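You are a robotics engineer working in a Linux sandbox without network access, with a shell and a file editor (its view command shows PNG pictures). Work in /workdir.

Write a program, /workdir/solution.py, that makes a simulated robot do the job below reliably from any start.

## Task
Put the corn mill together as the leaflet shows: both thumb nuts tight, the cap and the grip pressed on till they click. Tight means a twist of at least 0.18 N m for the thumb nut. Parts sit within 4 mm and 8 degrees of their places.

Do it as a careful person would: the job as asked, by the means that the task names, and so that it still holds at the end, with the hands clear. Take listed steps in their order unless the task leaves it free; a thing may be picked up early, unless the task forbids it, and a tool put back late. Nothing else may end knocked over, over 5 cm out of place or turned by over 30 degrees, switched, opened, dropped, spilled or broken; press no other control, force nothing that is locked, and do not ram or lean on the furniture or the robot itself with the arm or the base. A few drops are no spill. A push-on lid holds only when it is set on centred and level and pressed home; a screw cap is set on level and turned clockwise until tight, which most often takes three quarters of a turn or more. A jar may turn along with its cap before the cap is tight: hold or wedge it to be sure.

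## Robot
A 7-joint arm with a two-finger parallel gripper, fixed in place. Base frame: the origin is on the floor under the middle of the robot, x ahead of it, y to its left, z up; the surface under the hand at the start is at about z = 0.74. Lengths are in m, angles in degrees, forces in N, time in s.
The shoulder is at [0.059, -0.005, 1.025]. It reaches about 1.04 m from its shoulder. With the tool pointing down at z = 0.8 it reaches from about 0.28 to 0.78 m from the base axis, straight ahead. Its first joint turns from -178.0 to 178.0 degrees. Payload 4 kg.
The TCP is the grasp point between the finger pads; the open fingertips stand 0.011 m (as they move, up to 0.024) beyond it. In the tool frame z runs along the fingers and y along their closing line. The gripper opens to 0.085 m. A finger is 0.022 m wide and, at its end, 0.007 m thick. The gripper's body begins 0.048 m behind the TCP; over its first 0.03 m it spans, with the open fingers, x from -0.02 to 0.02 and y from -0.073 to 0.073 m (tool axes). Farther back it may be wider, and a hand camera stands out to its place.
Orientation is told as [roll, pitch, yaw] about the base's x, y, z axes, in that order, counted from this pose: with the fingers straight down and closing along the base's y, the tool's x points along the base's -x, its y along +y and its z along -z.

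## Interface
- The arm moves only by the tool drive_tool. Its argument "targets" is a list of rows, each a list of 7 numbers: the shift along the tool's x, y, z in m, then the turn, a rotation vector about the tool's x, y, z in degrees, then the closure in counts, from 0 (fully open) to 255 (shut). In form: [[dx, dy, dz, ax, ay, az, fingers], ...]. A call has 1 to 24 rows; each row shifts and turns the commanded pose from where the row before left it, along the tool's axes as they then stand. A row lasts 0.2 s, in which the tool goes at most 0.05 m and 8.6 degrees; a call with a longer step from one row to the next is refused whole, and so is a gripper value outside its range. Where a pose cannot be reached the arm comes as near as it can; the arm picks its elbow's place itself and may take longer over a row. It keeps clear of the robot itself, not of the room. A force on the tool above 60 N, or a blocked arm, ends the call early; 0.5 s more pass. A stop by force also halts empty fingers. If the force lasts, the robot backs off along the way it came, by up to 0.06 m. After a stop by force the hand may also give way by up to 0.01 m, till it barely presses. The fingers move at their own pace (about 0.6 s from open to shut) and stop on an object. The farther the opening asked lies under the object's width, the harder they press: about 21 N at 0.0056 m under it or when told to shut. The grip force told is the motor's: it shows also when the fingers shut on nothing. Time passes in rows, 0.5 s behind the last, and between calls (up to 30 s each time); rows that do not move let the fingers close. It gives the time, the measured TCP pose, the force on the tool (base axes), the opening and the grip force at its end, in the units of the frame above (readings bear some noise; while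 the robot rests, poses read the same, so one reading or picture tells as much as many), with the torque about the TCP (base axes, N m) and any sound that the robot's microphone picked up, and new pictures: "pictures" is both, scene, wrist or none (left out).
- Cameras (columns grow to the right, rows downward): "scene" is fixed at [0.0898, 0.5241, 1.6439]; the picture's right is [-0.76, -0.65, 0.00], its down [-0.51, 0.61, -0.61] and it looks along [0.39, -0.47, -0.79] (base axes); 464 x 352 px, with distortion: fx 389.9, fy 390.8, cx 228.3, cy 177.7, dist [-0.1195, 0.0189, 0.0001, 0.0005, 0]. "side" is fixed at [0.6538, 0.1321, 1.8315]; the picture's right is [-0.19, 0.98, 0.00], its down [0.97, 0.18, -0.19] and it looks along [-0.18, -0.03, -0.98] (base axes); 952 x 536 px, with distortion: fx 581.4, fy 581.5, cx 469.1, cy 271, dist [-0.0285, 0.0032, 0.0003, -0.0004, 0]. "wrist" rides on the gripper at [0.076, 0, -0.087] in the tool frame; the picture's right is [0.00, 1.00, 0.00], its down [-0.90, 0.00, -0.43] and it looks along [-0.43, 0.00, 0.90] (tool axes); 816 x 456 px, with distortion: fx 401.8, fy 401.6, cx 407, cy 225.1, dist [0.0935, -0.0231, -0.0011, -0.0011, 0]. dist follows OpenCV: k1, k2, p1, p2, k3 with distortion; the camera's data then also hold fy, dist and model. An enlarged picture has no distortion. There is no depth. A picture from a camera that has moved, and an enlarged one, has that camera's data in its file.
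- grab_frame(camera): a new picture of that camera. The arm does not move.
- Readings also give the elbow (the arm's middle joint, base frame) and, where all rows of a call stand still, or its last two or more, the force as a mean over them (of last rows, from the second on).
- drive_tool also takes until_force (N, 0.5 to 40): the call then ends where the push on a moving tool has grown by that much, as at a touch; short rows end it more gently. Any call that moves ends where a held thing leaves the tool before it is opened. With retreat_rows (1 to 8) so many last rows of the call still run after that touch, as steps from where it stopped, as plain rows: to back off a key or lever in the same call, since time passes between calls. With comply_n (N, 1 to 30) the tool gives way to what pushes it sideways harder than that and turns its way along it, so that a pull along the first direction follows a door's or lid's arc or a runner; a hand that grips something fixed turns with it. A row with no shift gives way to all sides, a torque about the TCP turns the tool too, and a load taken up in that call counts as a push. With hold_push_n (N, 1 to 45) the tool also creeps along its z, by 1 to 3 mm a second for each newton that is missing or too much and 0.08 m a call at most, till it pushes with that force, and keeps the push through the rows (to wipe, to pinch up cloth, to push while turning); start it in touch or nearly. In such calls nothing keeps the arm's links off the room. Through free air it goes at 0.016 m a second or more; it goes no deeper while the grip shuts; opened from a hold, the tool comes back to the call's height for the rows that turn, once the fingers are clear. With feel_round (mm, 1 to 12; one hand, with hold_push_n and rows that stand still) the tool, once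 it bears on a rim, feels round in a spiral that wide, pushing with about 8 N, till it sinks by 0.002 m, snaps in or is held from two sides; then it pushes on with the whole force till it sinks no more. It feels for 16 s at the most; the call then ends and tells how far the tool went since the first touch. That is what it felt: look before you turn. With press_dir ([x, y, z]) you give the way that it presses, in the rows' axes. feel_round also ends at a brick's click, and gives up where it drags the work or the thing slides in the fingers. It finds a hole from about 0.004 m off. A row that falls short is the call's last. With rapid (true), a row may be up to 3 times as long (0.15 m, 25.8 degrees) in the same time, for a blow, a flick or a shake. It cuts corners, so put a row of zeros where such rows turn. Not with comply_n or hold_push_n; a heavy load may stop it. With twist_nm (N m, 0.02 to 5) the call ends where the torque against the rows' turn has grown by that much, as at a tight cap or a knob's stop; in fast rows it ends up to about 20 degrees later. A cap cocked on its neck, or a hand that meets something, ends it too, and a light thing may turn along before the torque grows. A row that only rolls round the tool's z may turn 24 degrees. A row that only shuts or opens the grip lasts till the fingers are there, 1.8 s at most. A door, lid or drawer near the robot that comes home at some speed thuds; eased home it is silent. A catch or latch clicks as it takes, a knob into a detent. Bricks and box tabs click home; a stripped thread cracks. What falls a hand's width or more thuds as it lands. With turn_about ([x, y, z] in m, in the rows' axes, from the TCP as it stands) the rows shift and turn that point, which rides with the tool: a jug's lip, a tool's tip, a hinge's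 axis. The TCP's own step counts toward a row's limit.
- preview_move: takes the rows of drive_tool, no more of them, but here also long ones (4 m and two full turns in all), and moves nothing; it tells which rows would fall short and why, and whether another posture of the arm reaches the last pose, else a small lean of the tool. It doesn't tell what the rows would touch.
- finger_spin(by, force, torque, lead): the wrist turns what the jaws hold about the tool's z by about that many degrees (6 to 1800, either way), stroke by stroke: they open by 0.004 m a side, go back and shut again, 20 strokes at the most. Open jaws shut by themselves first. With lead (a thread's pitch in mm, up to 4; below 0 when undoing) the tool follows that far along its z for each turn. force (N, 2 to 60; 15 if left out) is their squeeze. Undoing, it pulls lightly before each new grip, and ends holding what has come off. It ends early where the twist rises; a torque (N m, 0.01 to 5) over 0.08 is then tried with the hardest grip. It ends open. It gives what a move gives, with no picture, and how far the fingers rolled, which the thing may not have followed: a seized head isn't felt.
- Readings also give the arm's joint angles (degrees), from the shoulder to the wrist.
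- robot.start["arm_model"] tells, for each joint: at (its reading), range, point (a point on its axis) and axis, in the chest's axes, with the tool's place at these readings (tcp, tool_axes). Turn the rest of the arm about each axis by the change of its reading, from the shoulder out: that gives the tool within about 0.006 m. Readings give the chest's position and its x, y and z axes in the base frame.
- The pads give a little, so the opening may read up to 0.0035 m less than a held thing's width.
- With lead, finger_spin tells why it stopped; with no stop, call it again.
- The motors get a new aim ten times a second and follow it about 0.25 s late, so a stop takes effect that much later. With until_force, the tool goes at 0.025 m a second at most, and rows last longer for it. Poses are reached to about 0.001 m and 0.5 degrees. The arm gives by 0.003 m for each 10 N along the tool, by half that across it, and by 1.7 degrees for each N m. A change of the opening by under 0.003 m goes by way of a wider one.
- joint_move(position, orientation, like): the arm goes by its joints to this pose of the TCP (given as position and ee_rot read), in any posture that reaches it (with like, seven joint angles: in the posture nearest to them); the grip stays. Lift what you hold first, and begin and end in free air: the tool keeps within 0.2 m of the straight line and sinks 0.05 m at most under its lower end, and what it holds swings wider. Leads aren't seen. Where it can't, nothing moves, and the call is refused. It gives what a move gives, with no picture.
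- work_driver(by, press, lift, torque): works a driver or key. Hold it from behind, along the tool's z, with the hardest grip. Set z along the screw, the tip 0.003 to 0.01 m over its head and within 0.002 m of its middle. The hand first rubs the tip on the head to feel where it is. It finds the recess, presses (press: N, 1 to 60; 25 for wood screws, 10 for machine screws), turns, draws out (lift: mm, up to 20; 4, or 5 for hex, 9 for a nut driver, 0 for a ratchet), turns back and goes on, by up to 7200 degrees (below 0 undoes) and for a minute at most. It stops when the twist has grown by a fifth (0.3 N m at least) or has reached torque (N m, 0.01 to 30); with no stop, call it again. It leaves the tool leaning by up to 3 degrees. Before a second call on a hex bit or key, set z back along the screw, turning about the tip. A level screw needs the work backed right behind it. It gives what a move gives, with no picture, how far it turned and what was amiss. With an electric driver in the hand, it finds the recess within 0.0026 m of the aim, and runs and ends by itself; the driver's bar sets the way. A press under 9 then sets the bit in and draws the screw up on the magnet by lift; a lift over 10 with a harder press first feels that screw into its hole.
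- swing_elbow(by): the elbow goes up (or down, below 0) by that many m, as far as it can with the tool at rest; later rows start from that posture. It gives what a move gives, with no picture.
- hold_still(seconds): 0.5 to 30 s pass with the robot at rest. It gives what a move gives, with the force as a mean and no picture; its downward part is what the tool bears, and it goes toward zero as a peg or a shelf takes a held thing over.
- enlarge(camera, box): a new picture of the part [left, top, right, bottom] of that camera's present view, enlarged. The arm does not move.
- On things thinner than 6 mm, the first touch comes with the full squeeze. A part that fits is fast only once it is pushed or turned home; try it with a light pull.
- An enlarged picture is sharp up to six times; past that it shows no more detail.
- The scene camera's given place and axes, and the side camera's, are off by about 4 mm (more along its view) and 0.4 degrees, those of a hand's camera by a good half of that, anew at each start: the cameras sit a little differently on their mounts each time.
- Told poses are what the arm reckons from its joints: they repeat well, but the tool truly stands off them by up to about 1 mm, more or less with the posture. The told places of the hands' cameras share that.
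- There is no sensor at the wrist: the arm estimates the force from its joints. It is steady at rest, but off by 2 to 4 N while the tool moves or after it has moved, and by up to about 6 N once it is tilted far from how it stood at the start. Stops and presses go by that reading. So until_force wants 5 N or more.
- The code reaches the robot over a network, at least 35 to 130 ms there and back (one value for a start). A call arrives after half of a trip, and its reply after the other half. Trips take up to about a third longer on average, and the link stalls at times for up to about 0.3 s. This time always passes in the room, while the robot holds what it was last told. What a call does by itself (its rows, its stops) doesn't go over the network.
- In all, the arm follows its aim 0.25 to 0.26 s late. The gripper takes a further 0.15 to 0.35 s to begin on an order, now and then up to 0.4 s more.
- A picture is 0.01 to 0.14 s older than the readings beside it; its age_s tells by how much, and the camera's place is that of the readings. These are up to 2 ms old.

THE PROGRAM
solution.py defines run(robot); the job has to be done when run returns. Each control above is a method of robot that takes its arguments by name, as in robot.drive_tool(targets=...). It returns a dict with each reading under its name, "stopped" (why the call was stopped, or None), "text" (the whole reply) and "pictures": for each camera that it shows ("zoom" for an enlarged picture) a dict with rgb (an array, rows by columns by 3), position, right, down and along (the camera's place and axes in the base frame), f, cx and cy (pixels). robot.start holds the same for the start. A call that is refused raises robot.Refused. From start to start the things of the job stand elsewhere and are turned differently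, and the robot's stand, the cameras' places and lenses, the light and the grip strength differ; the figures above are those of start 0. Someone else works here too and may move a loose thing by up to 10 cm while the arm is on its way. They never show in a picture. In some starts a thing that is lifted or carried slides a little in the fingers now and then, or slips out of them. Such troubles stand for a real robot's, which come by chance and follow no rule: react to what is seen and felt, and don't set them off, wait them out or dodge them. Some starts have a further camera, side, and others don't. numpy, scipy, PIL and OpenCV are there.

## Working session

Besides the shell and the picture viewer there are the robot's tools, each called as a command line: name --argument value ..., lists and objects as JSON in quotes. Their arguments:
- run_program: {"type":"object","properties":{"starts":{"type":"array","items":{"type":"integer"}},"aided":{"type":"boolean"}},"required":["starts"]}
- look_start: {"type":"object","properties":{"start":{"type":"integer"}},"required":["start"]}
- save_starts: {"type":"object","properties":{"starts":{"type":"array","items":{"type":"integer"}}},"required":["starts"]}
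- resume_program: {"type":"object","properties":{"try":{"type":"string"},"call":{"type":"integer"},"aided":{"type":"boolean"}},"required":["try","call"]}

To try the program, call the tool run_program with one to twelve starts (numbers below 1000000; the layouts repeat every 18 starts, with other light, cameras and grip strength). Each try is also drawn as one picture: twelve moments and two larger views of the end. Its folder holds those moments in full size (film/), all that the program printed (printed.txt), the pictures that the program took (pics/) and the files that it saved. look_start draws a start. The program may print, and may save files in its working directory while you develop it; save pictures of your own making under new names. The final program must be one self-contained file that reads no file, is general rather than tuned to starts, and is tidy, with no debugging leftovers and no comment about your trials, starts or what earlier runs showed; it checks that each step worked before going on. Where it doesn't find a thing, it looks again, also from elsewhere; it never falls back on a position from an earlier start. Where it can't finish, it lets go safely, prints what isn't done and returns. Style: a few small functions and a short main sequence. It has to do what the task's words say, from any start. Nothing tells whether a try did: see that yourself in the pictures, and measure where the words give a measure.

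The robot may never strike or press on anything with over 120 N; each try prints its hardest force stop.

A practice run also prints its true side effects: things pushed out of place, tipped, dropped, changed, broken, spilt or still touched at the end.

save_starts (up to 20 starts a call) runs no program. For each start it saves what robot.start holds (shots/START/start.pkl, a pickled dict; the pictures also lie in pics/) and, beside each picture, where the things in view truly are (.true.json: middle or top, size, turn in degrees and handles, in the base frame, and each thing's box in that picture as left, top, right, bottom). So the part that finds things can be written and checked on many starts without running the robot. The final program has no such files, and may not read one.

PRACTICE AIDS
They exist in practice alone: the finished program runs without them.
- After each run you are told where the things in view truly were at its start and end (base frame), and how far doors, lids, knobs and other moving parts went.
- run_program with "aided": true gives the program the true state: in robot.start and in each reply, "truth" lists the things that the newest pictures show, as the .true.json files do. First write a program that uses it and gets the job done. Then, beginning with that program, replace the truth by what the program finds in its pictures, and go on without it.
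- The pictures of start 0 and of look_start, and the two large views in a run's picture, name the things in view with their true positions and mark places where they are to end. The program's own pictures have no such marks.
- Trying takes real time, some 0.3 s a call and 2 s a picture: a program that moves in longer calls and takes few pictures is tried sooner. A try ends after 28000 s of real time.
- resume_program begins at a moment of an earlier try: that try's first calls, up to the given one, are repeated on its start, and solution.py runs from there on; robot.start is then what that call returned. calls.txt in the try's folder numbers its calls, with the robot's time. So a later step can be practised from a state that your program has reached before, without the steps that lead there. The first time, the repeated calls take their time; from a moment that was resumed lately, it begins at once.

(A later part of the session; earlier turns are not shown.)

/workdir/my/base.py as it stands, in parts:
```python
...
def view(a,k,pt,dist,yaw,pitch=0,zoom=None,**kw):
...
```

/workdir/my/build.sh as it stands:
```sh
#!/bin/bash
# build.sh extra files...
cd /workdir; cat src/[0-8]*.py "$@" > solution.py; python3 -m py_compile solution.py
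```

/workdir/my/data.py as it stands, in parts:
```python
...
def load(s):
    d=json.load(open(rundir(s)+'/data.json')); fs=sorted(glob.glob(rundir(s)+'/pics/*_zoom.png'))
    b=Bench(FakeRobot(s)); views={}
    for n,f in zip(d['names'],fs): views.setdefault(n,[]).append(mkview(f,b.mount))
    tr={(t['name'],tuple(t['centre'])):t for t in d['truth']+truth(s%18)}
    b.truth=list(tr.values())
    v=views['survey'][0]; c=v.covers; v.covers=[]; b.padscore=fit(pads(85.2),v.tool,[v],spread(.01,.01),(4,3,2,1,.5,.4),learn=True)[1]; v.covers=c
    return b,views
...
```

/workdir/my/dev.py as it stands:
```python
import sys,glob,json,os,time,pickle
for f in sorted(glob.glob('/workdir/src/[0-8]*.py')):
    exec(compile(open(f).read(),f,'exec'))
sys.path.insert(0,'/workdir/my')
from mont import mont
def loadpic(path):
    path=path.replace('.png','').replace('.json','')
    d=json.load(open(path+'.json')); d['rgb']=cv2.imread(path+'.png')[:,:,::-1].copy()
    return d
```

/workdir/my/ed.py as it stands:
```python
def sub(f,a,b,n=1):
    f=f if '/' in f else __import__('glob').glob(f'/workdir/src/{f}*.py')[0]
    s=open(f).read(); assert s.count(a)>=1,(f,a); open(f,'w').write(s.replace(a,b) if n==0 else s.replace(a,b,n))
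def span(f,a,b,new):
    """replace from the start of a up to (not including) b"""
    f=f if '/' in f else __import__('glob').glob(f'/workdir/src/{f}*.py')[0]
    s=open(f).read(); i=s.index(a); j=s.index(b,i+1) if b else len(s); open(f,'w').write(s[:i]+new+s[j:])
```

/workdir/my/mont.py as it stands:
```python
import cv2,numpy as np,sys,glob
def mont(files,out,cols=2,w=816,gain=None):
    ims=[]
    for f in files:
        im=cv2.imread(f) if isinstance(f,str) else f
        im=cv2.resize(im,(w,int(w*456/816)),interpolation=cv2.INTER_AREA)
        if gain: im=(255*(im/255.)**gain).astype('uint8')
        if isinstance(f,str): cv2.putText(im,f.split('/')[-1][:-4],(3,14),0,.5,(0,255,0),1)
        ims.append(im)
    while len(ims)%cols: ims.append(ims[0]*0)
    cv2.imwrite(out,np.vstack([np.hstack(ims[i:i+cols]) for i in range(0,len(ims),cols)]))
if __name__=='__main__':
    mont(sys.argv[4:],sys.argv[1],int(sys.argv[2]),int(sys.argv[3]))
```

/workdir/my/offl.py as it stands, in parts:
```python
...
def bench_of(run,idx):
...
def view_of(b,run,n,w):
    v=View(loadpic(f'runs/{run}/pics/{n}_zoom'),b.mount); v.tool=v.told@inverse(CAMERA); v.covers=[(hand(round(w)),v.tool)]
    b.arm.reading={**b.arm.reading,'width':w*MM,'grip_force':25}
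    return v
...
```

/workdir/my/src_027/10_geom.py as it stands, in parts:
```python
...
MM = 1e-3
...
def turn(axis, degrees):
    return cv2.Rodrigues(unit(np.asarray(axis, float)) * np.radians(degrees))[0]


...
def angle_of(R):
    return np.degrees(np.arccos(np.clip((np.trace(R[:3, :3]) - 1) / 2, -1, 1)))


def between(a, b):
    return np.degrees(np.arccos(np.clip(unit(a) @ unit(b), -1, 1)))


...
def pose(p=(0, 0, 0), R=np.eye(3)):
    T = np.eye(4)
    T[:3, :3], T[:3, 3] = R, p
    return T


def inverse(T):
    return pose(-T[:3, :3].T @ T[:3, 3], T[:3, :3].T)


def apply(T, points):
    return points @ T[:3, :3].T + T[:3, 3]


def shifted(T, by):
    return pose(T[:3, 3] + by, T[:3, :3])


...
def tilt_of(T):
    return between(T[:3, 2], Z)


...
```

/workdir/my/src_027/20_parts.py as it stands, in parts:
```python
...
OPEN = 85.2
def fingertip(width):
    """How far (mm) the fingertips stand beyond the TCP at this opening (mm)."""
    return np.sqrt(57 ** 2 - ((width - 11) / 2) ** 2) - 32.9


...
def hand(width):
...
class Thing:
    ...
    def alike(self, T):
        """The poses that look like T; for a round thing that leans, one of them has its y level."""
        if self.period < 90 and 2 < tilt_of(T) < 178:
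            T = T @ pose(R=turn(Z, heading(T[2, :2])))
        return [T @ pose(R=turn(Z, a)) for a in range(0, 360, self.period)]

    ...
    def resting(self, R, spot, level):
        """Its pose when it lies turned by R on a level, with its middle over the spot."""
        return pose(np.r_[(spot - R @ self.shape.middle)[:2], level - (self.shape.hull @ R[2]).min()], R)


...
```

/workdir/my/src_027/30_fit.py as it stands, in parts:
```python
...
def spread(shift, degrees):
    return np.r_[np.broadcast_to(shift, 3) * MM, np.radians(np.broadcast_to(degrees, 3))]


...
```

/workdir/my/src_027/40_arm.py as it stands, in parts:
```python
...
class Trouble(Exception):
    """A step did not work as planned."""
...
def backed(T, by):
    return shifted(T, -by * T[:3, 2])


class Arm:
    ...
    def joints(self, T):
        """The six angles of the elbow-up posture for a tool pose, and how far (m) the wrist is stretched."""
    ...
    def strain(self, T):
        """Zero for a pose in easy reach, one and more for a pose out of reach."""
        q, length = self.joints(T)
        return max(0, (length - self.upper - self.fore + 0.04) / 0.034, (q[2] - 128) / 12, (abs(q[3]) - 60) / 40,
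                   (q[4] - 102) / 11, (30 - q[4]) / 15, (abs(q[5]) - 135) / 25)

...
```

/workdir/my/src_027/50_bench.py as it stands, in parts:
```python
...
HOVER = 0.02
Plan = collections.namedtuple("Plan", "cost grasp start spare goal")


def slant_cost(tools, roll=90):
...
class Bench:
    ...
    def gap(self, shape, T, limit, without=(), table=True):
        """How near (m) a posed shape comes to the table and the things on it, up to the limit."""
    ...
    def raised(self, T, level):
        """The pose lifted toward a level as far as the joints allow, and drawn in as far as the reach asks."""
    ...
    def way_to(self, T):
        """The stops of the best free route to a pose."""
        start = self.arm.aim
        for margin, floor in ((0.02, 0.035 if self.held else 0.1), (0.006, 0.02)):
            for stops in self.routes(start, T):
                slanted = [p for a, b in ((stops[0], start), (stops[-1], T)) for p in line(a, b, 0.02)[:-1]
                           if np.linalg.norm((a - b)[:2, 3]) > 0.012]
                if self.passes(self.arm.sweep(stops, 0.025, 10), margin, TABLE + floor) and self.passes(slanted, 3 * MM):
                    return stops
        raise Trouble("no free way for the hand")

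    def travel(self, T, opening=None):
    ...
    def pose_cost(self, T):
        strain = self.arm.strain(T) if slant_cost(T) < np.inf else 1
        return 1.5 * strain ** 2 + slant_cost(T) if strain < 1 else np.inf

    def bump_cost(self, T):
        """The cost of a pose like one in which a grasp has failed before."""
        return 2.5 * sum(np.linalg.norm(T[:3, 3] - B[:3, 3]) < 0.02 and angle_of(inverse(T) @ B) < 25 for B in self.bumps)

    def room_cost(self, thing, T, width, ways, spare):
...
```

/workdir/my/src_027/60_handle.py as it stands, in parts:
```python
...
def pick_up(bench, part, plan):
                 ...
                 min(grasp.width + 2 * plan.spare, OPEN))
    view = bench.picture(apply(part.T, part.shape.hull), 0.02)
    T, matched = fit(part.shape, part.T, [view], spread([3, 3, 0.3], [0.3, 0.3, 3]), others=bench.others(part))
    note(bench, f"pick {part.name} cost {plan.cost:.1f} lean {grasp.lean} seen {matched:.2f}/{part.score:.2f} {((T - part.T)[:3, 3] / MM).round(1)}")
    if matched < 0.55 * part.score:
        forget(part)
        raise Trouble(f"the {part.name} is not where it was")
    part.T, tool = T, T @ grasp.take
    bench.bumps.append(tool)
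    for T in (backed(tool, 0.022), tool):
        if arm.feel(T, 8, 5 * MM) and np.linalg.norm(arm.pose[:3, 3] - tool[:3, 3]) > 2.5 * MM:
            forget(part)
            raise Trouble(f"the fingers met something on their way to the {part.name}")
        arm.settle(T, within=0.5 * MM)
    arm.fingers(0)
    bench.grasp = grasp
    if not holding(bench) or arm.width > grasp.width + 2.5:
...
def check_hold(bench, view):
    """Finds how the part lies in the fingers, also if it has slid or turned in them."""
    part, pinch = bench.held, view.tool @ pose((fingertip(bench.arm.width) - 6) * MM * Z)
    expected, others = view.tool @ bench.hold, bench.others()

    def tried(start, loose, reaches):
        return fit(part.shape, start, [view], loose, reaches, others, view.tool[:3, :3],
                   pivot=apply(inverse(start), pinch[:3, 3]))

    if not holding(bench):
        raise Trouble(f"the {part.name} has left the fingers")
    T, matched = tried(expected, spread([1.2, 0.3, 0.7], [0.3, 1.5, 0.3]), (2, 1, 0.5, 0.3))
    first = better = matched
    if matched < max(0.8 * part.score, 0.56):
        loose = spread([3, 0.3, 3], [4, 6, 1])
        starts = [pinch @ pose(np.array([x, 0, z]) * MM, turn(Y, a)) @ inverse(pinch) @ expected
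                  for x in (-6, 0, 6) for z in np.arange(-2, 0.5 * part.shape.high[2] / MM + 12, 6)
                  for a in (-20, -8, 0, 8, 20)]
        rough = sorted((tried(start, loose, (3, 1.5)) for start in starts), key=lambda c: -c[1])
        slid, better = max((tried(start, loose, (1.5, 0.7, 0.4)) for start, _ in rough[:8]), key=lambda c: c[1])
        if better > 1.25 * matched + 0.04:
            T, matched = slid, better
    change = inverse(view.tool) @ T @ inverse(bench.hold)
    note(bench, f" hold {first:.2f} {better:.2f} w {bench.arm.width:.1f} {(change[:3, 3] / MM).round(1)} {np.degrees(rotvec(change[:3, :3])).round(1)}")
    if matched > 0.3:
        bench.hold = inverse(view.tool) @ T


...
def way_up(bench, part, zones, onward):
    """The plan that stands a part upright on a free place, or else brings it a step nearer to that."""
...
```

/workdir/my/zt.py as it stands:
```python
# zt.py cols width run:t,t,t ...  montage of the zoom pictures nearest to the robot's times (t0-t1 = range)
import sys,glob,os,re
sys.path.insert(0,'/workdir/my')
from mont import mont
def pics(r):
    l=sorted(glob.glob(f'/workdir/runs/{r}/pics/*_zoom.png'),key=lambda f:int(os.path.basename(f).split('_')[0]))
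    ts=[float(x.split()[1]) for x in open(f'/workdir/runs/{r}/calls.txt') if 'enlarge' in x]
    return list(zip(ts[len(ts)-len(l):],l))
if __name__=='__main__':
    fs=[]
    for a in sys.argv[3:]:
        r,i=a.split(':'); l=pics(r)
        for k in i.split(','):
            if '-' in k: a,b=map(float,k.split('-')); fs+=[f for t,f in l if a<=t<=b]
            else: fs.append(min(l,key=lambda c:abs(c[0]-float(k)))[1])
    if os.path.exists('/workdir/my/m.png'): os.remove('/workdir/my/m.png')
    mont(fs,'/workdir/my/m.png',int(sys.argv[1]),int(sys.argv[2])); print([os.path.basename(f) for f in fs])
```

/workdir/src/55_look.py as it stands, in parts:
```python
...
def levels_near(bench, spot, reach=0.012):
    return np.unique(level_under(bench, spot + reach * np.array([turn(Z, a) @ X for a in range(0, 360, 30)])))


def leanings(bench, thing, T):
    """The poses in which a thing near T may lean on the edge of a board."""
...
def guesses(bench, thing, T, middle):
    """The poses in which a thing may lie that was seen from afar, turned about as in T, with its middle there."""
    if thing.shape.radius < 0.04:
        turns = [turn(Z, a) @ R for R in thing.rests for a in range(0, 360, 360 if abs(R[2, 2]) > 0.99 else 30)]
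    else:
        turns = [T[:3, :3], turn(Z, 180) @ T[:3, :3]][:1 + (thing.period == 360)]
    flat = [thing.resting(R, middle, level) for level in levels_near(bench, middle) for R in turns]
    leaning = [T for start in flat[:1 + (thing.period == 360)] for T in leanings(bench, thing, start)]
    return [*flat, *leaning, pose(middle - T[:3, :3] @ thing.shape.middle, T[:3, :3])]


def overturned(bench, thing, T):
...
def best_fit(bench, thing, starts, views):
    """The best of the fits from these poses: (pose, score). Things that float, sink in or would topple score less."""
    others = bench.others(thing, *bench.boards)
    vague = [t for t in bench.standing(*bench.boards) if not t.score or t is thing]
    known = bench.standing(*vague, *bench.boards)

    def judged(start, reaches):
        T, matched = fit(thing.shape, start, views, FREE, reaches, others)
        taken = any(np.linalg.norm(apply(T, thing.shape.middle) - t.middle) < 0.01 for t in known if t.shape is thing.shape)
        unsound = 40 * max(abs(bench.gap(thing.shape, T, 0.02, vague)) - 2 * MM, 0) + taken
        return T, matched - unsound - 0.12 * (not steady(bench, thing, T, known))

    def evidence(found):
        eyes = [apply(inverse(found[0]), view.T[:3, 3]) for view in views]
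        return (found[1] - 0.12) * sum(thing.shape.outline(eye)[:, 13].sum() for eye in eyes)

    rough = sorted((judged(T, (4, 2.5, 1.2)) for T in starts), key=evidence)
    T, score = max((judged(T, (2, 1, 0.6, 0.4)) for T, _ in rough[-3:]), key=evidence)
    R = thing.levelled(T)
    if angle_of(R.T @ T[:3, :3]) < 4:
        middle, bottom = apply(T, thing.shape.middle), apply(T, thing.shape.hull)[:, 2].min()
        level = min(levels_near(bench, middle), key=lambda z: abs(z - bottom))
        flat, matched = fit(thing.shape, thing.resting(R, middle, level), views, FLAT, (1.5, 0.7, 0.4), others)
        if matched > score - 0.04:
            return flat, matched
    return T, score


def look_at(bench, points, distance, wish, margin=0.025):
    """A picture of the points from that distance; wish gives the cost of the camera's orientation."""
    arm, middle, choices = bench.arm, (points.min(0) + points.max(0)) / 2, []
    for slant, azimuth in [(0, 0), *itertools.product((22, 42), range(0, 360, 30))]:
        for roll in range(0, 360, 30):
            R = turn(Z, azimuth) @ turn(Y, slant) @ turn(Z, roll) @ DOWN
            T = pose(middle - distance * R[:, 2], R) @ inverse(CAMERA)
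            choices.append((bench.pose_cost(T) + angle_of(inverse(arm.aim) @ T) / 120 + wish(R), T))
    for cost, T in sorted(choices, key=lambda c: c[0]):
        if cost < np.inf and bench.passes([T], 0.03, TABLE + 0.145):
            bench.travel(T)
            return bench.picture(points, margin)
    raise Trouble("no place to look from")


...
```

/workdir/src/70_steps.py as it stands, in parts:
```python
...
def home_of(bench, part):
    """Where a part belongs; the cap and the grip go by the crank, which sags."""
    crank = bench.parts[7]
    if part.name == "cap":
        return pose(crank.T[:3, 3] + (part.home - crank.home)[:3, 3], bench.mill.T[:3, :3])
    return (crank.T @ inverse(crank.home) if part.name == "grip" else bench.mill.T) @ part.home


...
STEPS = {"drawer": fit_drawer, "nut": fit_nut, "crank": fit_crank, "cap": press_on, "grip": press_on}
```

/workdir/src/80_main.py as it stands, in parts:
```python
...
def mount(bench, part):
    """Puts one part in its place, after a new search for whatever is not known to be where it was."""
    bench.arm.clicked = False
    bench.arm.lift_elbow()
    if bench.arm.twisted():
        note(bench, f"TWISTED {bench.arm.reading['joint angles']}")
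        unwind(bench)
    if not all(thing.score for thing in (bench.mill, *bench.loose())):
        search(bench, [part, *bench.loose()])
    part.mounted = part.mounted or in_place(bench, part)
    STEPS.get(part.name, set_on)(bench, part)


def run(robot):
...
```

```bash
cd /workdir; cat > /tmp/e.py <<'E'
import sys; sys.path.insert(0,'my')
from ed import *
span('60',"    first = better = matched\n","    change = inverse(view.tool)",'''    first = better = matched
    if matched < max(0.84 * part.score, 0.56):
        length, _, depth = np.ptp(apply(bench.hold, part.shape.hull), axis=0) / MM
        loose, steps = spread([3, 0.3, 3], [4, 6, 1]), int(length / 25) + 1
        starts = [pinch @ pose(np.array([6 * x, 0, z]) * MM, turn(Y, a)) @ inverse(pinch) @ expected
                  for x in range(-steps, steps + 1) for z in np.arange(-2, 0.5 * depth + 12, 6)
                  for a in (-20, -8, 0, 8, 20) if abs(x) < 2 or abs(a) < 10]
        rough = sorted((tried(start, loose, (3, 1.5)) for start in starts), key=lambda c: -c[1])
        slid, better = max((tried(start, loose, (1.5, 0.7, 0.4)) for start, _ in rough[:10]), key=lambda c: c[1])
        if better > matched + 0.13:
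            T, matched = slid, better
''')
sub('55','''    flat = [thing.resting(R, middle, level) for level in levels_near(bench, middle) for R in turns]
    leaning = [T for start in flat[:1 + (thing.period == 360)] for T in leanings(bench, thing, start)]
    return [*flat, *leaning, pose(middle - T[:3, :3] @ thing.shape.middle, T[:3, :3])]
''','''    flat = [thing.resting(R, middle, level) for level in levels_near(bench, middle) for R in turns]
    leaning = [T for start in flat[:1 + (thing.period == 360)] for T in leanings(bench, thing, start)]
    seen, lengthwise = pose(middle - T[:3, :3] @ thing.shape.middle, T[:3, :3]), T[:3, np.ptp(thing.shape.hull, axis=0).argmax()]
    return [*flat, *leaning, *(shifted(seen, share * thing.shape.radius * lengthwise) for share in np.arange(-4, 5) / 10)]
''')
E
cat my/ed.py; python3 /tmp/e.py; sed -n '/^def check_hold/,/^def hover/p' src/60_handle.py | tail -22
cat > /tmp/a.py <<'E'
exec(open('/workdir/my/offl.py').read().split("if __name__")[0])
run='027_start143'
b=bench_of(run,4); p=b.parts[4]
plan=b.plan(p,p.alike(b.mill.T@p.home),p.entry[0]*Z,p.lean,6); g=plan.grasp
b.held,b.grasp,b.hold=p,g,inverse(g.T)
t=time.process_time(); check_hold(b,view_of(b,run,306,23.9)); print(time.process_time()-t)
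E
python3 /tmp/a.py; python3 my/offl.py
```

```text
def sub(f,a,b,n=1):
    f=f if '/' in f else __import__('glob').glob(f'/workdir/src/{f}*.py')[0]
    s=open(f).read(); assert s.count(a)>=1,(f,a); open(f,'w').write(s.replace(a,b) if n==0 else s.replace(a,b,n))
def span(f,a,b,new):
    """replace from the start of a up to (not including) b"""
    f=f if '/' in f else __import__('glob').glob(f'/workdir/src/{f}*.py')[0]
    s=open(f).read(); i=s.index(a); j=s.index(b,i+1) if b else len(s); open(f,'w').write(s[:i]+new+s[j:])

    if not holding(bench):
        raise Trouble(f"the {part.name} has left the fingers")
    T, matched = tried(expected, spread([1.2, 0.3, 0.7], [0.3, 1.5, 0.3]), (2, 1, 0.5, 0.3))
    first = better = matched
    if matched < max(0.84 * part.score, 0.56):
        length, _, depth = np.ptp(apply(bench.hold, part.shape.hull), axis=0) / MM
        loose, steps = spread([3, 0.3, 3], [4, 6, 1]), int(length / 25) + 1
        starts = [pinch @ pose(np.array([6 * x, 0, z]) * MM, turn(Y, a)) @ inverse(pinch) @ expected
                  for x in range(-steps, steps + 1) for z in np.arange(-2, 0.5 * depth + 12, 6)
                  for a in (-20, -8, 0, 8, 20) if abs(x) < 2 or abs(a) < 10]
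        rough = sorted((tried(start, loose, (3, 1.5)) for start in starts), key=lambda c: -c[1])
        slid, better = max((tried(start, loose, (1.5, 0.7, 0.4)) for start, _ in rough[:10]), key=lambda c: c[1])
        if better > matched + 0.13:
            T, matched = slid, better
    change = inverse(view.tool) @ T @ inverse(bench.hold)
    note(bench, f" hold {first:.2f} {better:.2f} w {bench.arm.width:.1f} {(change[:3, 3] / MM).round(1)} {np.degrees(rotvec(change[:3, :3])).round(1)}")
    if matched > 0.3:
        bench.hold = inverse(view.tool) @ T


def hover(bench, goal, entry):
 hold 0.62 0.88 w 23.9 [31.1 -0.1 -0.5] [-0.2  0.3 -0.1]
11.105751372
 hold 0.52 0.53 w 11.9 [-0.5 -0.   0.4] [0.  0.2 0. ]
    201 15.7
 hold 0.35 0.50 w 11.9 [-2.3 -0.1 18.7] [0.4 2.2 0. ]
    233 16.1
 hold 0.38 0.56 w 11.9 [ 0.3 -0.1 22.5] [ 0.3  0.8 -0. ]
    253 15.7
 hold 0.82 0.82 w 29.3 [0.3 0.  0.4] [-0.  -0.5  0. ]
    721 0.1
 hold 0.46 0.76 w 29.3 [ 0.9  2.8 -1.8] [ 8.5 -1.1 -0.1]
    757 4.9
 hold 0.48 0.82 w 29.3 [ 0.2  2.7 -1.2] [ 8.3 -0.7 -0.1]
    760 5.2
```

```bash
cd /workdir; cat > /tmp/e.py <<'E'
import sys; sys.path.insert(0,'my')
from ed import *
sub('55','''    rough = sorted((judged(T, (4, 2.5, 1.2)) for T in starts), key=evidence)
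    T, score = max((judged(T, (2, 1, 0.6, 0.4)) for T, _ in rough[-3:]), key=evidence)
''','''    rough = [T for T, _ in sorted((judged(T, (4, 2.5, 1.2)) for T in starts), key=evidence, reverse=True)]
    rough = [T for i, T in enumerate(rough)
             if all(np.abs(apply(T - other, thing.shape.hull)).max() > 2 * MM for other in rough[:i])]
    T, score = max((judged(T, (2, 1, 0.6, 0.4)) for T in rough[:3]), key=evidence)
''')
E
python3 /tmp/e.py; grep -n "" runs/027_start137/log.txt | sed -n '/== grip/,$p' | cut -c1-150; grep -n "" runs/027_start137/log.txt | sed -n '/== drawer/,/== ring/p' | cut -c1-150; ls runs/027_start137
```

```text
160:[1860] == grip cpu 207 q [8.4, 35.1, 12.9, 62.3, -7.7, 83.3, -69.2]
161:[1868]  crank 0.62 [-0.7 -0.2  0.6] [-0.1  3.1 -0.5]
162:[1874] pick grip cost 0.1 lean 0 seen 0.79/0.80 [ 0.5 -0.2 -0.1]
163:[1890] INJECTED grip at 0.15 height 0.07
164:[1924] inspect grip: grip 0.74 at [ 0.566 -0.116  0.764] tilt 84
165:[1937]  crank 0.66 [-0.3  0.2  0.4] [-0.9  3.3 -0.4]
166:[1937] TROUBLE no free way for the hand
167:[1956]  crank 0.66 [-0.6  0.1  0.6] [-0.5  3.3 -0.6]
168:[1956] TROUBLE no free way for the hand
169:[1968]  crank 0.60 [-0.5 -0.6  0.4] [ 0.1  3.4 -0.1]
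170:[1968] TROUBLE no free way for the hand
171:[1978]  crank 0.54 [-0.7 -0.6  0.6] [ 0.3  3.3 -0.2]
172:[1978] TROUBLE no free way for the hand
173:[1989]  crank 0.66 [-0.5 -0.3  0.9] [-0.4  3.7 -0.2]
174:[1989] TROUBLE no free way for the hand
175:[2009]  crank 0.67 [-0.4  0.1  0.3] [-0.8  3.3 -0.4]
176:[2009] TROUBLE no free way for the hand
177:[2027]  crank 0.65 [-0.5 -0.   0.7] [-0.4  3.  -0.7]
178:[2027] TROUBLE no free way for the hand
1:[10] == drawer cpu 2 q [42.3, -1.1, 7.3, 90.9, 0.2, 57.8, 0.0]
2:[58] mill 0.66 at [0.6139 0.0217 0.7391] 92.5 [0, np.float64(0.56)]
3:[64] inspect spindle: spindle 0.59 at [0.47  0.101 0.74 ] tilt 0
4:[69] inspect grip: grip 0.80 at [ 0.559 -0.116  0.752] tilt 0
5:[75] inspect bar: bar 0.78 at [ 0.402 -0.215  0.74 ] tilt 0
6:[80] inspect nut: nut 0.81 at [ 0.65  -0.142  0.752] tilt 0
7:[86] inspect nut: nut 0.83 at [ 0.662 -0.317  0.752] tilt 0
8:[95] inspect cap: cap 0.84 at [ 0.759 -0.076  0.74 ] tilt 0
9:[107] inspect crank: crank 0.78 at [ 0.419 -0.054  0.74 ] tilt 0
10:[113] inspect drawer: drawer 0.51 at [0.605 0.255 0.752] tilt 0
11:[119] inspect ring: ring 0.69 at [0.556 0.378 0.752] tilt 0
12:[126] inspect hopper: hopper 0.85 at [0.746 0.371 0.752] tilt 0
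13:[126] room: tow 0 blocking ['spindle', 'crank']
14:[135] pick spindle cost 0.3 lean 0 seen 0.49/0.59 [ 0.  -0.5 -0. ]
15:[148]  hold 0.50 0.52 w 12.0 [-0.9  0.   0.1] [-0.1  0.   0. ]
16:[167]  down [-0.   0.5  3. ]
17:[171]  put 0.43 [ 0.4 -0.1 -0. ]
18:[181] inspect spindle: spindle 0.50 at [0.451 0.244 0.74 ] tilt 0
19:[181] room: tow 0 blocking ['crank']
20:[187] pick crank cost 0.3 lean 12 seen 0.85/0.78 [-0.1 -0.1 -0.2]
21:[203]  hold 0.77 0.77 w 24.0 [-0.3 -0.1  0.5] [-0.1  1.5 -0.2]
22:[212]  down [ 0.5 -0.2 -0.3]
23:[216]  put 0.84 [ 1.1 -0.2 -0. ]
24:[216] room: tow 0 blocking []
25:[225] pick drawer cost 0.2 lean 0 seen 0.62/0.51 [ 0.1 -0.6 -0. ]
26:[240]  hold 0.51 0.57 w 56.0 [-0.8  0.3  0.7] [ 0.2  0.5 -0. ]
27:[256]  in [  0.3 -28.2  -1.3]
28:[258] TROUBLE the drawer does not go into its opening
29:[266]  hold 0.46 0.49 w 56.0 [-0.4  0.   0.4] [ 0.2 -0.6  0.2]
30:[279]  down [-0.1  0.  -0.5]
31:[283]  put 0.57 [-0.7 -0.2 -0.1]
32:[323] mill 0.72 at [0.6139 0.0212 0.739 ] -87.5 [np.float64(0.54), 0]
33:[323] room: tow 0 blocking []
34:[338] pick drawer cost 0.2 lean 0 seen 0.24/0.51 [ 1.4 -1.6  0.1]
35:[338] TROUBLE the drawer is not where it was
36:[377] inspect drawer: drawer 0.55 at [0.633 0.27  0.752] tilt 0
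37:[377] room: tow 0 blocking []
38:[387] pick drawer cost 0.2 lean 0 seen 0.56/0.55 [-0.1 -0.   0.1]
39:[401]  hold 0.56 0.56 w 56.0 [-0.1  0.7  1.1] [ 0.2 -3.2  0.2]
40:[416]  in [-0.2 -0.6 -0.3]
41:[432]  pushed -0.7
42:[434] == ring cpu 92 q [4.5, 29.6, 4.0, 101.4, -2.8, 49.3, 3.5]
calls.txt
film
film.png
log.txt
pics
printed.txt
solution.py
state0.pkl
state1.pkl
state2.pkl
state3.pkl
state4.pkl
state5.pkl
state6.pkl
state7.pkl
state8.pkl
state9.pkl
```

```bash
cd /workdir; grep -h "  in \[" runs/02[4-7]_*/log.txt runs/019_*/log.txt | awk '{$1="";print}' | tr '\n' ';' | cut -c1-1500; echo; grep -l "drawer does not go" runs/0{19,2[4-7]}_*/log.txt; awk '$0 ~ /t=24[0-9]|t=25[0-9]| 24[0-9]\.| 25[0-9]\./' runs/027_start137/calls.txt | cut -c1-260 | head -20
```

```text
 in [ 0.3 0.1 -0.3]; in [-0.3 1.2 -0.1]; in [ 0.7 0.7 -1.1]; in [ 0.1 1. -0.7]; in [-0.3 0.2 -0.1]; in [ -1.1 -65.3 13.5]; in [-0.4 1.1 -0.4]; in [-0.3 -0.5 -0.5]; in [ 0. 0.5 -0.6]; in [-0.8 -0.2 -0.3]; in [-0. -0.9 -1. ]; in [ -0.6 -22.9 -0.3]; in [-1.1 -0.5 -0.2]; in [ 0.7 0.1 -0.2]; in [ 0.6 0.4 -1.6]; in [-0.6 -0. -0.1]; in [ 0.3 0.5 -0.8]; in [-0.4 0.4 -0.7]; in [ 0.6 -8.4 0.5]; in [0.2 0.1 0.5]; in [-0.3 0.5 0.2]; in [-0.4 0.6 -1. ]; in [-0.4 -0.2 -1.2]; in [-0. 0.4 -0.2]; in [ 0.5 -0.7 -1.1]; in [ 1.1 0.7 -0.7]; in [ 0. -4.4 0.3]; in [-0.2 0.3 -0.8]; in [-0.8 -1. -1. ]; in [-0.2 -0.7 -0.7]; in [ 0.2 -0.1 -0.2]; in [-0.4 -0.2 -0.6]; in [ 0. -1.6 -0.8]; in [ 0.4 0.5 -1. ]; in [-0.2 -1. -0.3]; in [ 0.3 -28.2 -1.3]; in [-0.2 -0.6 -0.3]; in [-0. 0.2 -1. ]; in [-0.3 -0. -0.6]; in [-0.4 0. -0.9]; in [ 0.5 0.5 -0.9]; in [ 0.6 -1.2 -1.6]; in [ 0.1 -0.4 0.8]; in [-0.4 0.4 0.4]; in [ 0.3 -2.1 -0.3]; in [-0.5 -0.5 0.8]; in [ 0.2 0.2 -0.3]; in [-0.1 -0.5 -0.6]; in [-0.2 -0.7 -0.7]; in [ 0.3 -0.7 -0. ]; in [ 0.2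 -0.5 -0.1];

runs/024_start106/log.txt
runs/024_start98/log.txt
runs/027_start137/log.txt
143 240.3 s drive_tool
144 240.4 s enlarge
145 245.9 s drive_tool
146 246.7 s drive_tool
147 247.5 s drive_tool
148 248.3 s drive_tool
149 249.1 s drive_tool
150 249.9 s drive_tool
151 251.1 s drive_tool
152 251.9 s drive_tool
153 253.3 s drive_tool
154 255.3 s drive_tool
155 256.5 s drive_tool
156 257.9 s drive_tool
157 259.6 s drive_tool
```

```bash
cd /workdir; for r in 024_start98 024_start106; do grep -B3 -A1 "  in \[" runs/$r/log.txt | cut -c1-120; grep "mill 0" runs/$r/log.txt | head -1; done; python3 my/zt.py 3 520 027_start137:240,401 024_start98:$(grep -B1 -m1 "  in \[" runs/024_start98/log.txt | head -1 | tr -d '[' | cut -d']' -f1) 024_start106:$(grep -B1 -m1 "  in \[" runs/024_start106/log.txt | head -1 | tr -d '[' | cut -d']' -f1)
```

```text
[203] room: tow 0 blocking []
[214] pick drawer cost 4.8 lean -12 seen 0.55/0.45 [-1.3  0.7 -0. ]
[232]  hold 0.65 0.65 w 3.9 [ 0.4 -0.2  1.4] [ 0.1 -0.5  0.1]
[240]  in [ -0.6 -22.9  -0.3]
[241] TROUBLE the drawer does not go into its opening
--
[304] room: tow 0 blocking []
[319] pick drawer cost 0.2 lean 0 seen 0.73/0.45 [-0.1 -0.   0.4]
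[335]  hold 0.54 0.54 w 55.9 [-0.6 -0.   0. ] [0.  0.3 0.1]
[350]  in [-1.1 -0.5 -0.2]
[365]  pushed -1.1
[60] mill 0.64 at [ 0.4189 -0.3712  0.7396] 60.2 [0, np.float64(0.66)]
[221] room: tow 0 blocking []
[227] pick drawer cost 0.2 lean 0 seen 0.57/0.51 [-0.4 -0.8  0.3]
[242]  hold 0.58 0.58 w 55.9 [0.3 0.4 0.9] [ 0.2 -0.3 -0. ]
[246]  in [ -1.1 -65.3  13.5]
[247] TROUBLE the drawer does not go into its opening
--
[305] room: tow 0 blocking []
[314] pick drawer cost 1.0 lean 12 seen 0.64/0.61 [-0.9 -0.1 -0. ]
[326]  hold 0.55 0.56 w 55.9 [-0.3  0.3 -0. ] [ 0.   1.2 -0.1]
[337]  in [-0.4  1.1 -0.4]
[352]  pushed -0.9
[50] mill 0.64 at [ 0.6256 -0.0252  0.7397] 87.8 [0, np.float64(0.67)]
['170_zoom.png', '273_zoom.png', '145_zoom.png', '182_zoom.png']
```

View /workdir/my/m.png

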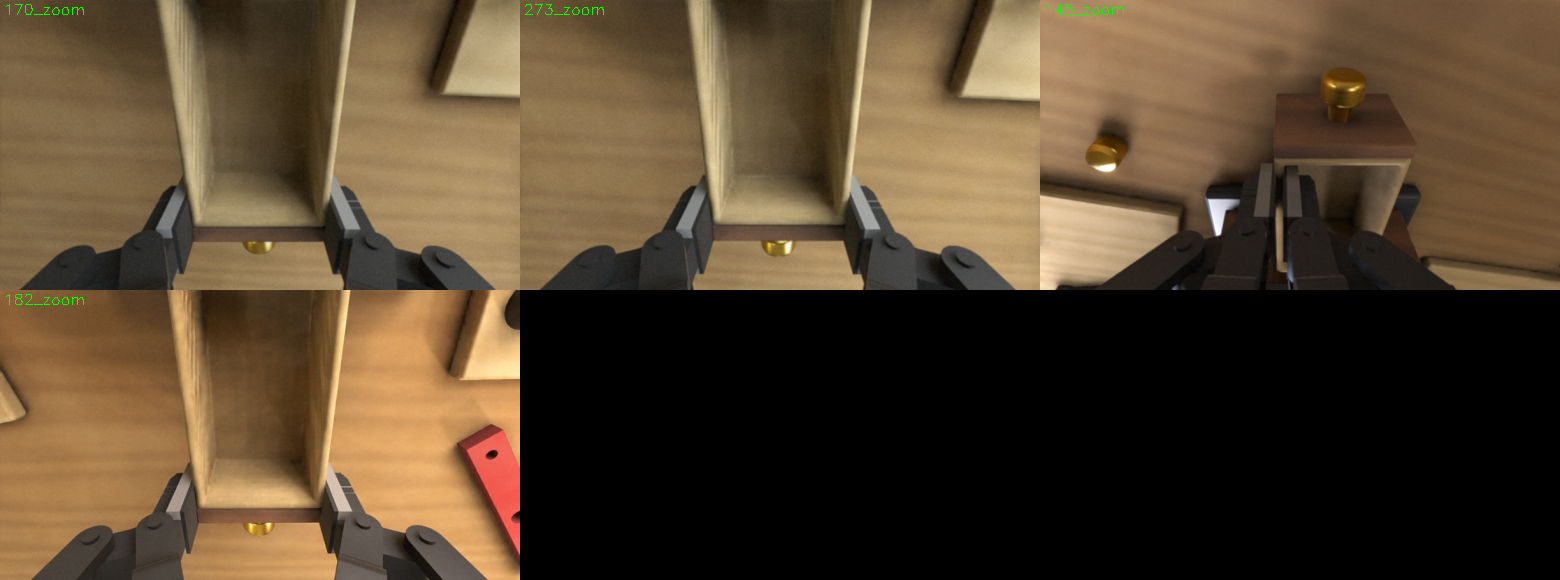

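```bash
cd /workdir; cat > /tmp/a.py <<'E'
exec(open('/workdir/my/offl.py').read().split("if __name__")[0])
run='027_start137'
b=bench_of(run,9); p=b.parts[9]; s=pickle.load(open(f'runs/{run}/state9.pkl','rb'))
b.arm.aim=s['aim']; b.arm.opening=OPEN
print(b.mill.T[:3,3], b.parts[7].T[:3,3], apply(b.parts[7].T,np.array([.095,0,0])))
for yaw in range(0,360,30):
    p.T=pose([.566,-.116,.764],turn(Z,yaw)@turn(Y,84)); p.score=.74
    home=home_of(b,p)
    plan=b.plan(p,p.alike(home),p.entry[0]*home[:3,2],p.lean,6) or way_up(b,p,[],(p.alike(home),p.entry[0]*home[:3,2],p.lean,8))
    if not plan: print(yaw,'none'); continue
    g=plan.grasp; depth=fingertip(g.width)*MM-apply(inverse(g.take),p.shape.hull)[:,2].min()
    T=b.raised(backed(plan.start@g.take,max(.06,depth+.012)),0); b.arm.opening=g.width+2*plan.spare
    try: st=b.way_to(T); r='ok'
    except Trouble: r='NOWAY'
    print(yaw,round(plan.cost,1),g.lean,r,T[:3,3].round(3),round(between(T[:3,2],-Z)),[ (round(b.raised(T,l)[2,3],3),round(b.gap(hand(85),b.raised(T,l),.03),3),round(b.arm.strain(b.raised(T,l)),2)) for l in (0.85,.9,.95,1.0,1.1)], b.arm.joints(T)[0].round())
E
python3 /tmp/a.py | sed 's/np.float64//g'
```

```text
[0.61386216 0.02124981 0.73904562] [0.61339613 0.02176873 0.9207785 ] [ 0.61693732 -0.07297054  0.91470143]
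0 6.6 60 NOWAY [ 0.617 -0.134  0.84 ] 28 [((0.85), (-0.004), (0.87)), ((0.9), (-0.003), (1.19)), ((0.881), (-0.006), (1.1)), ((0.9), (-0.003), (1.19)), ((0.872), (-0.006), (0.98))] [-17.  72.  25.   6. 110. -21.]
30 3.9 -90 ok [ 0.593 -0.124  0.842] 16 [((0.85), (0.021), 0), ((0.9), (0.026), 0), ((0.95), 0.03, 0), ((1.0), 0.03, 0), ((1.1), 0.03, (0.5))] [-21.  49.  73.  15.  68. 121.]
60 7.9 -90 ok [ 0.554 -0.095  0.841] 16 [((0.85), (0.026), (0.39)), ((0.9), (0.029), 0), ((0.95), 0.03, 0), ((1.0), 0.03, 0), ((1.1), 0.03, 0)] [-11.  32. 110.   2.  23. 108.]
90 3.4 -90 ok [ 0.566 -0.099  0.844] 6 [((0.85), (0.007), 0), ((0.9), (0.005), 0), ((0.95), (0.009), 0), ((1.0), 0.03, 0), ((1.1), 0.03, 0)] [-15.  41.  87.   7.  54.  71.]
120 3.8 -90 ok [ 0.538 -0.109  0.842] 16 [((0.85), (0.015), 0), ((0.9), (0.02), 0), ((0.95), 0.03, 0), ((1.0), 0.03, 0), ((1.1), 0.03, 0)] [-23.  35. 101.  24.  41.  21.]
150 3.9 -90 ok [ 0.541 -0.125  0.842] 16 [((0.85), (0.019), 0), ((0.9), (0.028), 0), ((0.95), 0.03, 0), ((1.0), 0.03, 0), ((1.1), 0.03, 0)] [-24.  41.  90.  19.  55.  -5.]
180 6.3 60 ok [ 0.507 -0.135  0.84 ] 28 [((0.85), 0.03, (0.01)), ((0.9), 0.03, 0), ((0.95), 0.03, 0), ((1.0), 0.03, 0), ((1.1), 0.03, (0.35))] [-33.  31. 118.  58.  29. 101.]
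210 4.7 -45 ok [ 0.507 -0.169  0.832] 41 [((0.85), 0.03, 0), ((0.9), 0.03, 0), ((0.95), 0.03, 0), ((1.0), 0.03, 0), ((1.1), 0.03, 0)] [ -46.   42.  108.   59.   50. -116.]
240 5.0 -24 ok [ 0.517 -0.2    0.808] 60 [((0.85), 0.03, (0.43)), ((0.9), 0.03, (0.26)), ((0.95), 0.03, (0.06)), ((1.0), 0.03, 0), ((1.1), 0.03, 0)] [ -53.   61.   86.   55.   76. -149.]
270 4.4 -24 ok [ 0.566 -0.213  0.808] 60 [((0.85), 0.03, (0.8)), ((0.9), 0.03, (1.09)), ((0.915), 0.03, (1.18)), ((0.904), 0.03, (1.11)), ((0.918), 0.03, (1.2))] [ -44.   80.   36.   42.  109. -136.]
300 4.8 45 ok [ 0.591 -0.191  0.832] 41 [((0.85), 0.03, (0.29)), ((0.9), 0.03, (0.76)), ((0.935), 0.03, (1.16)), ((0.937), 0.03, (1.18)), ((0.933), 0.03, (1.13))] [-34.  71.  37.  27. 104.  18.]
330 5.8 60 ok [ 0.617 -0.145  0.843] 24 [((0.85), 0.03, (0.31)), ((0.9), (0.02), (0.78)), ((0.923), (0.014), (1.16)), ((0.921), (0.014), (1.12)), ((0.907), (0.018), (0.89))] [-17.  68.  33.   5. 102.  13.]
```

```bash
cd /workdir; cat > /tmp/e.py <<'E'
import sys; sys.path.insert(0,'my')
from ed import *
sub('50','''                    return stops
        raise Trouble("no free way for the hand")''','''                    return stops
        self.bumps.append((T, 0.13))
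        raise Trouble("no free way for the hand")''')
sub('50','''        """The cost of a pose like one in which a grasp has failed before."""
        return 2.5 * sum(np.linalg.norm(T[:3, 3] - B[:3, 3]) < 0.02 and angle_of(inverse(T) @ B) < 25 for B in self.bumps)
''','''        """The cost of a pose near one that the hand has failed to reach or to grasp at."""
        return 2.5 * sum(np.linalg.norm(T[:3, 3] - B[:3, 3]) < reach and angle_of(inverse(T) @ B) < 25
                         for B, reach in self.bumps)
''')
sub('60','bench.bumps.append(tool)','bench.bumps.append((tool, 0.02))')
sub('55','choices.append((bench.pose_cost(T) + angle_of','choices.append((bench.pose_cost(T) + bench.bump_cost(T) + angle_of')
E
python3 /tmp/e.py; cat > /tmp/a.py <<'E'
exec(open('/workdir/my/offl.py').read().split("if __name__")[0])
run='027_start137'
b=bench_of(run,9); p=b.parts[9]; s=pickle.load(open(f'runs/{run}/state9.pkl','rb'))
b.arm.aim=s['aim']; b.arm.opening=OPEN
for yaw in (0,0,0,0,-10,-10,10,10):
    p.T=pose([.566,-.116,.764],turn(Z,yaw)@turn(Y,84)); p.score=.74
    home=home_of(b,p)
    plan=b.plan(p,p.alike(home),p.entry[0]*home[:3,2],p.lean,6) or way_up(b,p,[],(p.alike(home),p.entry[0]*home[:3,2],p.lean,8))
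    if not plan: print(yaw,'none'); continue
    g=plan.grasp; depth=fingertip(g.width)*MM-apply(inverse(g.take),p.shape.hull)[:,2].min()
    T=b.raised(backed(plan.start@g.take,max(.06,depth+.012)),0); b.arm.opening=g.width+2*plan.spare
    try: st=b.way_to(T); r='ok'
    except Trouble: r='NOWAY'
    print(yaw,round(plan.cost,1),g.lean,r,T[:3,3].round(3),round(between(T[:3,2],-Z)),round(tilt_of(plan.goal)), b.arm.joints(T)[0].round())
E
python3 /tmp/a.py
```

```text
0 6.6 60 NOWAY [ 0.617 -0.134  0.84 ] 28 0 [-17.  72.  25.   6. 110. -21.]
0 9.1 60 NOWAY [ 0.617 -0.134  0.84 ] 28 0 [-17.  72.  25.   6. 110. -21.]
0 11.6 60 NOWAY [ 0.617 -0.134  0.84 ] 28 0 [-17.  72.  25.   6. 110. -21.]
0 3.8 -75 ok [ 0.606 -0.136  0.842] 17 84 [-20.  55.  59.  11.  80. 154.]
-10 13.5 60 NOWAY [ 0.624 -0.126  0.843] 24 0 [-12.  69.  30.  -1. 105.  -2.]
-10 4.3 -90 ok [ 0.582 -0.139  0.842] 16 84 [-24.  42.  88.  21.  50. 152.]
10 3.8 -90 ok [ 0.589 -0.132  0.842] 16 84 [-23.  45.  80.  18.  59. 136.]
10 3.8 -90 ok [ 0.589 -0.132  0.842] 16 84 [-23.  45.  80.  18.  59. 136.]
```

```bash
cd /workdir; cat > /tmp/e.py <<'E'
import sys; sys.path.insert(0,'my')
from ed import *
sub('50','self.bumps.append((T, 0.13))','self.bumps.append(Bump(T, 0.13, 5))')
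sub('50','''        return 2.5 * sum(np.linalg.norm(T[:3, 3] - B[:3, 3]) < reach and angle_of(inverse(T) @ B) < 25
                         for B, reach in self.bumps)
''','''        return sum(b.cost for b in self.bumps
                   if np.linalg.norm(T[:3, 3] - b.T[:3, 3]) < b.reach and angle_of(inverse(T) @ b.T) < 25)
''')
sub('50','''Plan = collections.namedtuple("Plan", "cost grasp start spare goal")
''','''Plan = collections.namedtuple("Plan", "cost grasp start spare goal")
Bump = collections.namedtuple("Bump", "T reach cost")
''')
sub('60','bench.bumps.append((tool, 0.02))','bench.bumps.append(Bump(tool, 0.02, 2.5))')
sub('80','''    STEPS.get(part.name, set_on)(bench, part)
''','''    STEPS.get(part.name, set_on)(bench, part)
    bench.bumps.clear()
''')
E
python3 /tmp/e.py; python3 /tmp/a.py | head -4; cat my/insp.py | head -40; cat my/dryall.sh
```

```text
0 6.6 60 NOWAY [ 0.617 -0.134  0.84 ] 28 0 [-17.  72.  25.   6. 110. -21.]
0 11.6 60 NOWAY [ 0.617 -0.134  0.84 ] 28 0 [-17.  72.  25.   6. 110. -21.]
0 3.8 -75 ok [ 0.606 -0.136  0.842] 17 84 [-20.  55.  59.  11.  80. 154.]
0 3.8 -75 ok [ 0.606 -0.136  0.842] 17 84 [-20.  55.  59.  11.  80. 154.]
import sys; a=sys.argv[1:]; sys.argv=sys.argv[:1]
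exec(open('/workdir/my/dry.py').read().split('for s in map(int,args)')[0])
if a[0]=='x':
    exec(open('/workdir/my/offl.py').read().split("if __name__")[0])
    from zt import pics
    for spec in a[1:]:
        run,idx,t0,t1,x,y,z=spec.split(','); b=bench_of(run,int(idx)); p=b.parts[int(idx)]
        vs=[view_of(b,run,os.path.basename(f).split('_')[0],85) for t,f in pics(run) if float(t0)<=t<=float(t1)][-2:]
        p.T=None
        T,sc=best_fit(b,p,[pose([float(x),float(y),float(z)],turn(Z,k)@turn(Y,-11)) for k in range(0,360,10)],vs)
        two_looks=lambda *a: vs
        for k in range(4):
            p.T=p.resting(swing(T[:3,2],Z)@T[:3,:3],apply(T,p.shape.middle),TABLE); p.score=None; t0=time.process_time(); inspect(b,p); print(time.process_time()-t0)
else:
  for s in map(int,a):
    b=exact(s); _,views=load(s); out=f'{s%18}'; t0=time.process_time()
    for p in b.parts:
        vs=[v for v in views.get(p.name,[]) if v.shows(p.middle[None])[0] and np.linalg.norm(v.project(p.middle)[0]-v.centre)<200]
        for v in vs: v.mount=b.mount
        T=p.T; m=p.middle; p.T=None
        R=min(p.rests,key=lambda R:between(R[2],T[2,:3])); rough=p.resting(swing(T[:3,:3]@R[2],Z)@T[:3,:3],m,levels_near(b,m)[0])
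        F,sc=best_fit(b,p,guesses(b,p,rough,m+[.002,.002,0]),vs); p.T=T
        e=np.linalg.norm(apply(F,p.shape.middle)-m)/MM
        out+=f" {p.name[:3]} {sc:.2f}"+(f'(t{tilt_of(T):.0f})' if tilt_of(T)>3 else '')+(f' !e{e:.1f}' if e>1.5 else '')+(f' !t{tilt_of(F):.0f}' if abs(tilt_of(F)-tilt_of(T))>3 else '')+('' if steady(b,p,F,[]) else ' !unsteady')
    print(out,f'{time.process_time()-t0:.0f}s',flush=True)
#!/bin/bash
cd /workdir; export OMP_NUM_THREADS=1
A=(${@:-18 19 20 21 22 23 24 25 26 27 28 29 30 31 32 33 34 35}); printf '%s\n' "${A[@]}" | xargs -P2 -n1 python3 my/dry.py | sort -n
```

```bash
cd /workdir; export OMP_NUM_THREADS=1; (python3 my/insp.py 18 20 26 & python3 my/insp.py 21 28 31; wait) 2>&1 | cut -c1-200; my/dryall.sh 19 34 | cut -c1-200; my/build.sh my/devtail.py; cp -r src my/src_028
```

```text
3 dra 0.62 rin 0.71 spi 0.59 hop 0.93 bar 0.92 nut 0.90 nut 0.87 cra 0.70 cap 0.87(t90) gri 0.82 24s
0 dra 0.69 rin 0.77 spi 0.56 hop 0.93 bar 0.93 nut 0.84 nut 0.85(t32) cra 0.65 cap 0.87 gri 0.65(t84) 24s
2 dra 0.70 rin 0.73 spi 0.54 hop 0.91(t16) bar 0.90(t23) nut 0.85 nut 0.83 cra 0.74 cap 0.89 gri 0.83 24s
10 dra 0.63(t9) rin 0.78 spi 0.59 hop 0.91 bar 0.88 nut 0.86(t31) nut 0.89(t30) cra 0.76 cap 0.83 gri 0.71(t84) 25s
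8 dra 0.73 rin 0.78 spi 0.73(t97) hop 0.90 bar 0.93(t8) nut 0.90 nut 0.89 cra 0.70 cap 0.76 gri 0.82 21s
13 dra 0.50 rin 0.82 spi 0.58 hop 0.86(t21) bar 0.91 nut 0.87 nut 0.86(t32) cra 0.58 cap 0.87 gri 0.80 20s
1 tow 4 ['grip'] grip(0.1)* tow 4 [] [16 tools, off 4 cost 0.0] TOW[-4. -1.] drawer(0.2,w56) ring(0.9) spindle(0.5,L12,t12>12) hopper(1.2,L-24,t24>24) bar(0.7) nut(0.4) nut(0.4) crank(0.3,L-12,w24,t7>
16 ['nut'] nut(0.1)* crank(6.4,L12,w7,t12>12)* drawer(0.2,w56) ring(0.9) spindle(0.3) hopper(1.1,L24,t24>24) bar(0.2) nut(0.4) nut(0.5) crank(0.5,w24) cap(0.5) grip(0.3,L12,t12>9) 29s
```

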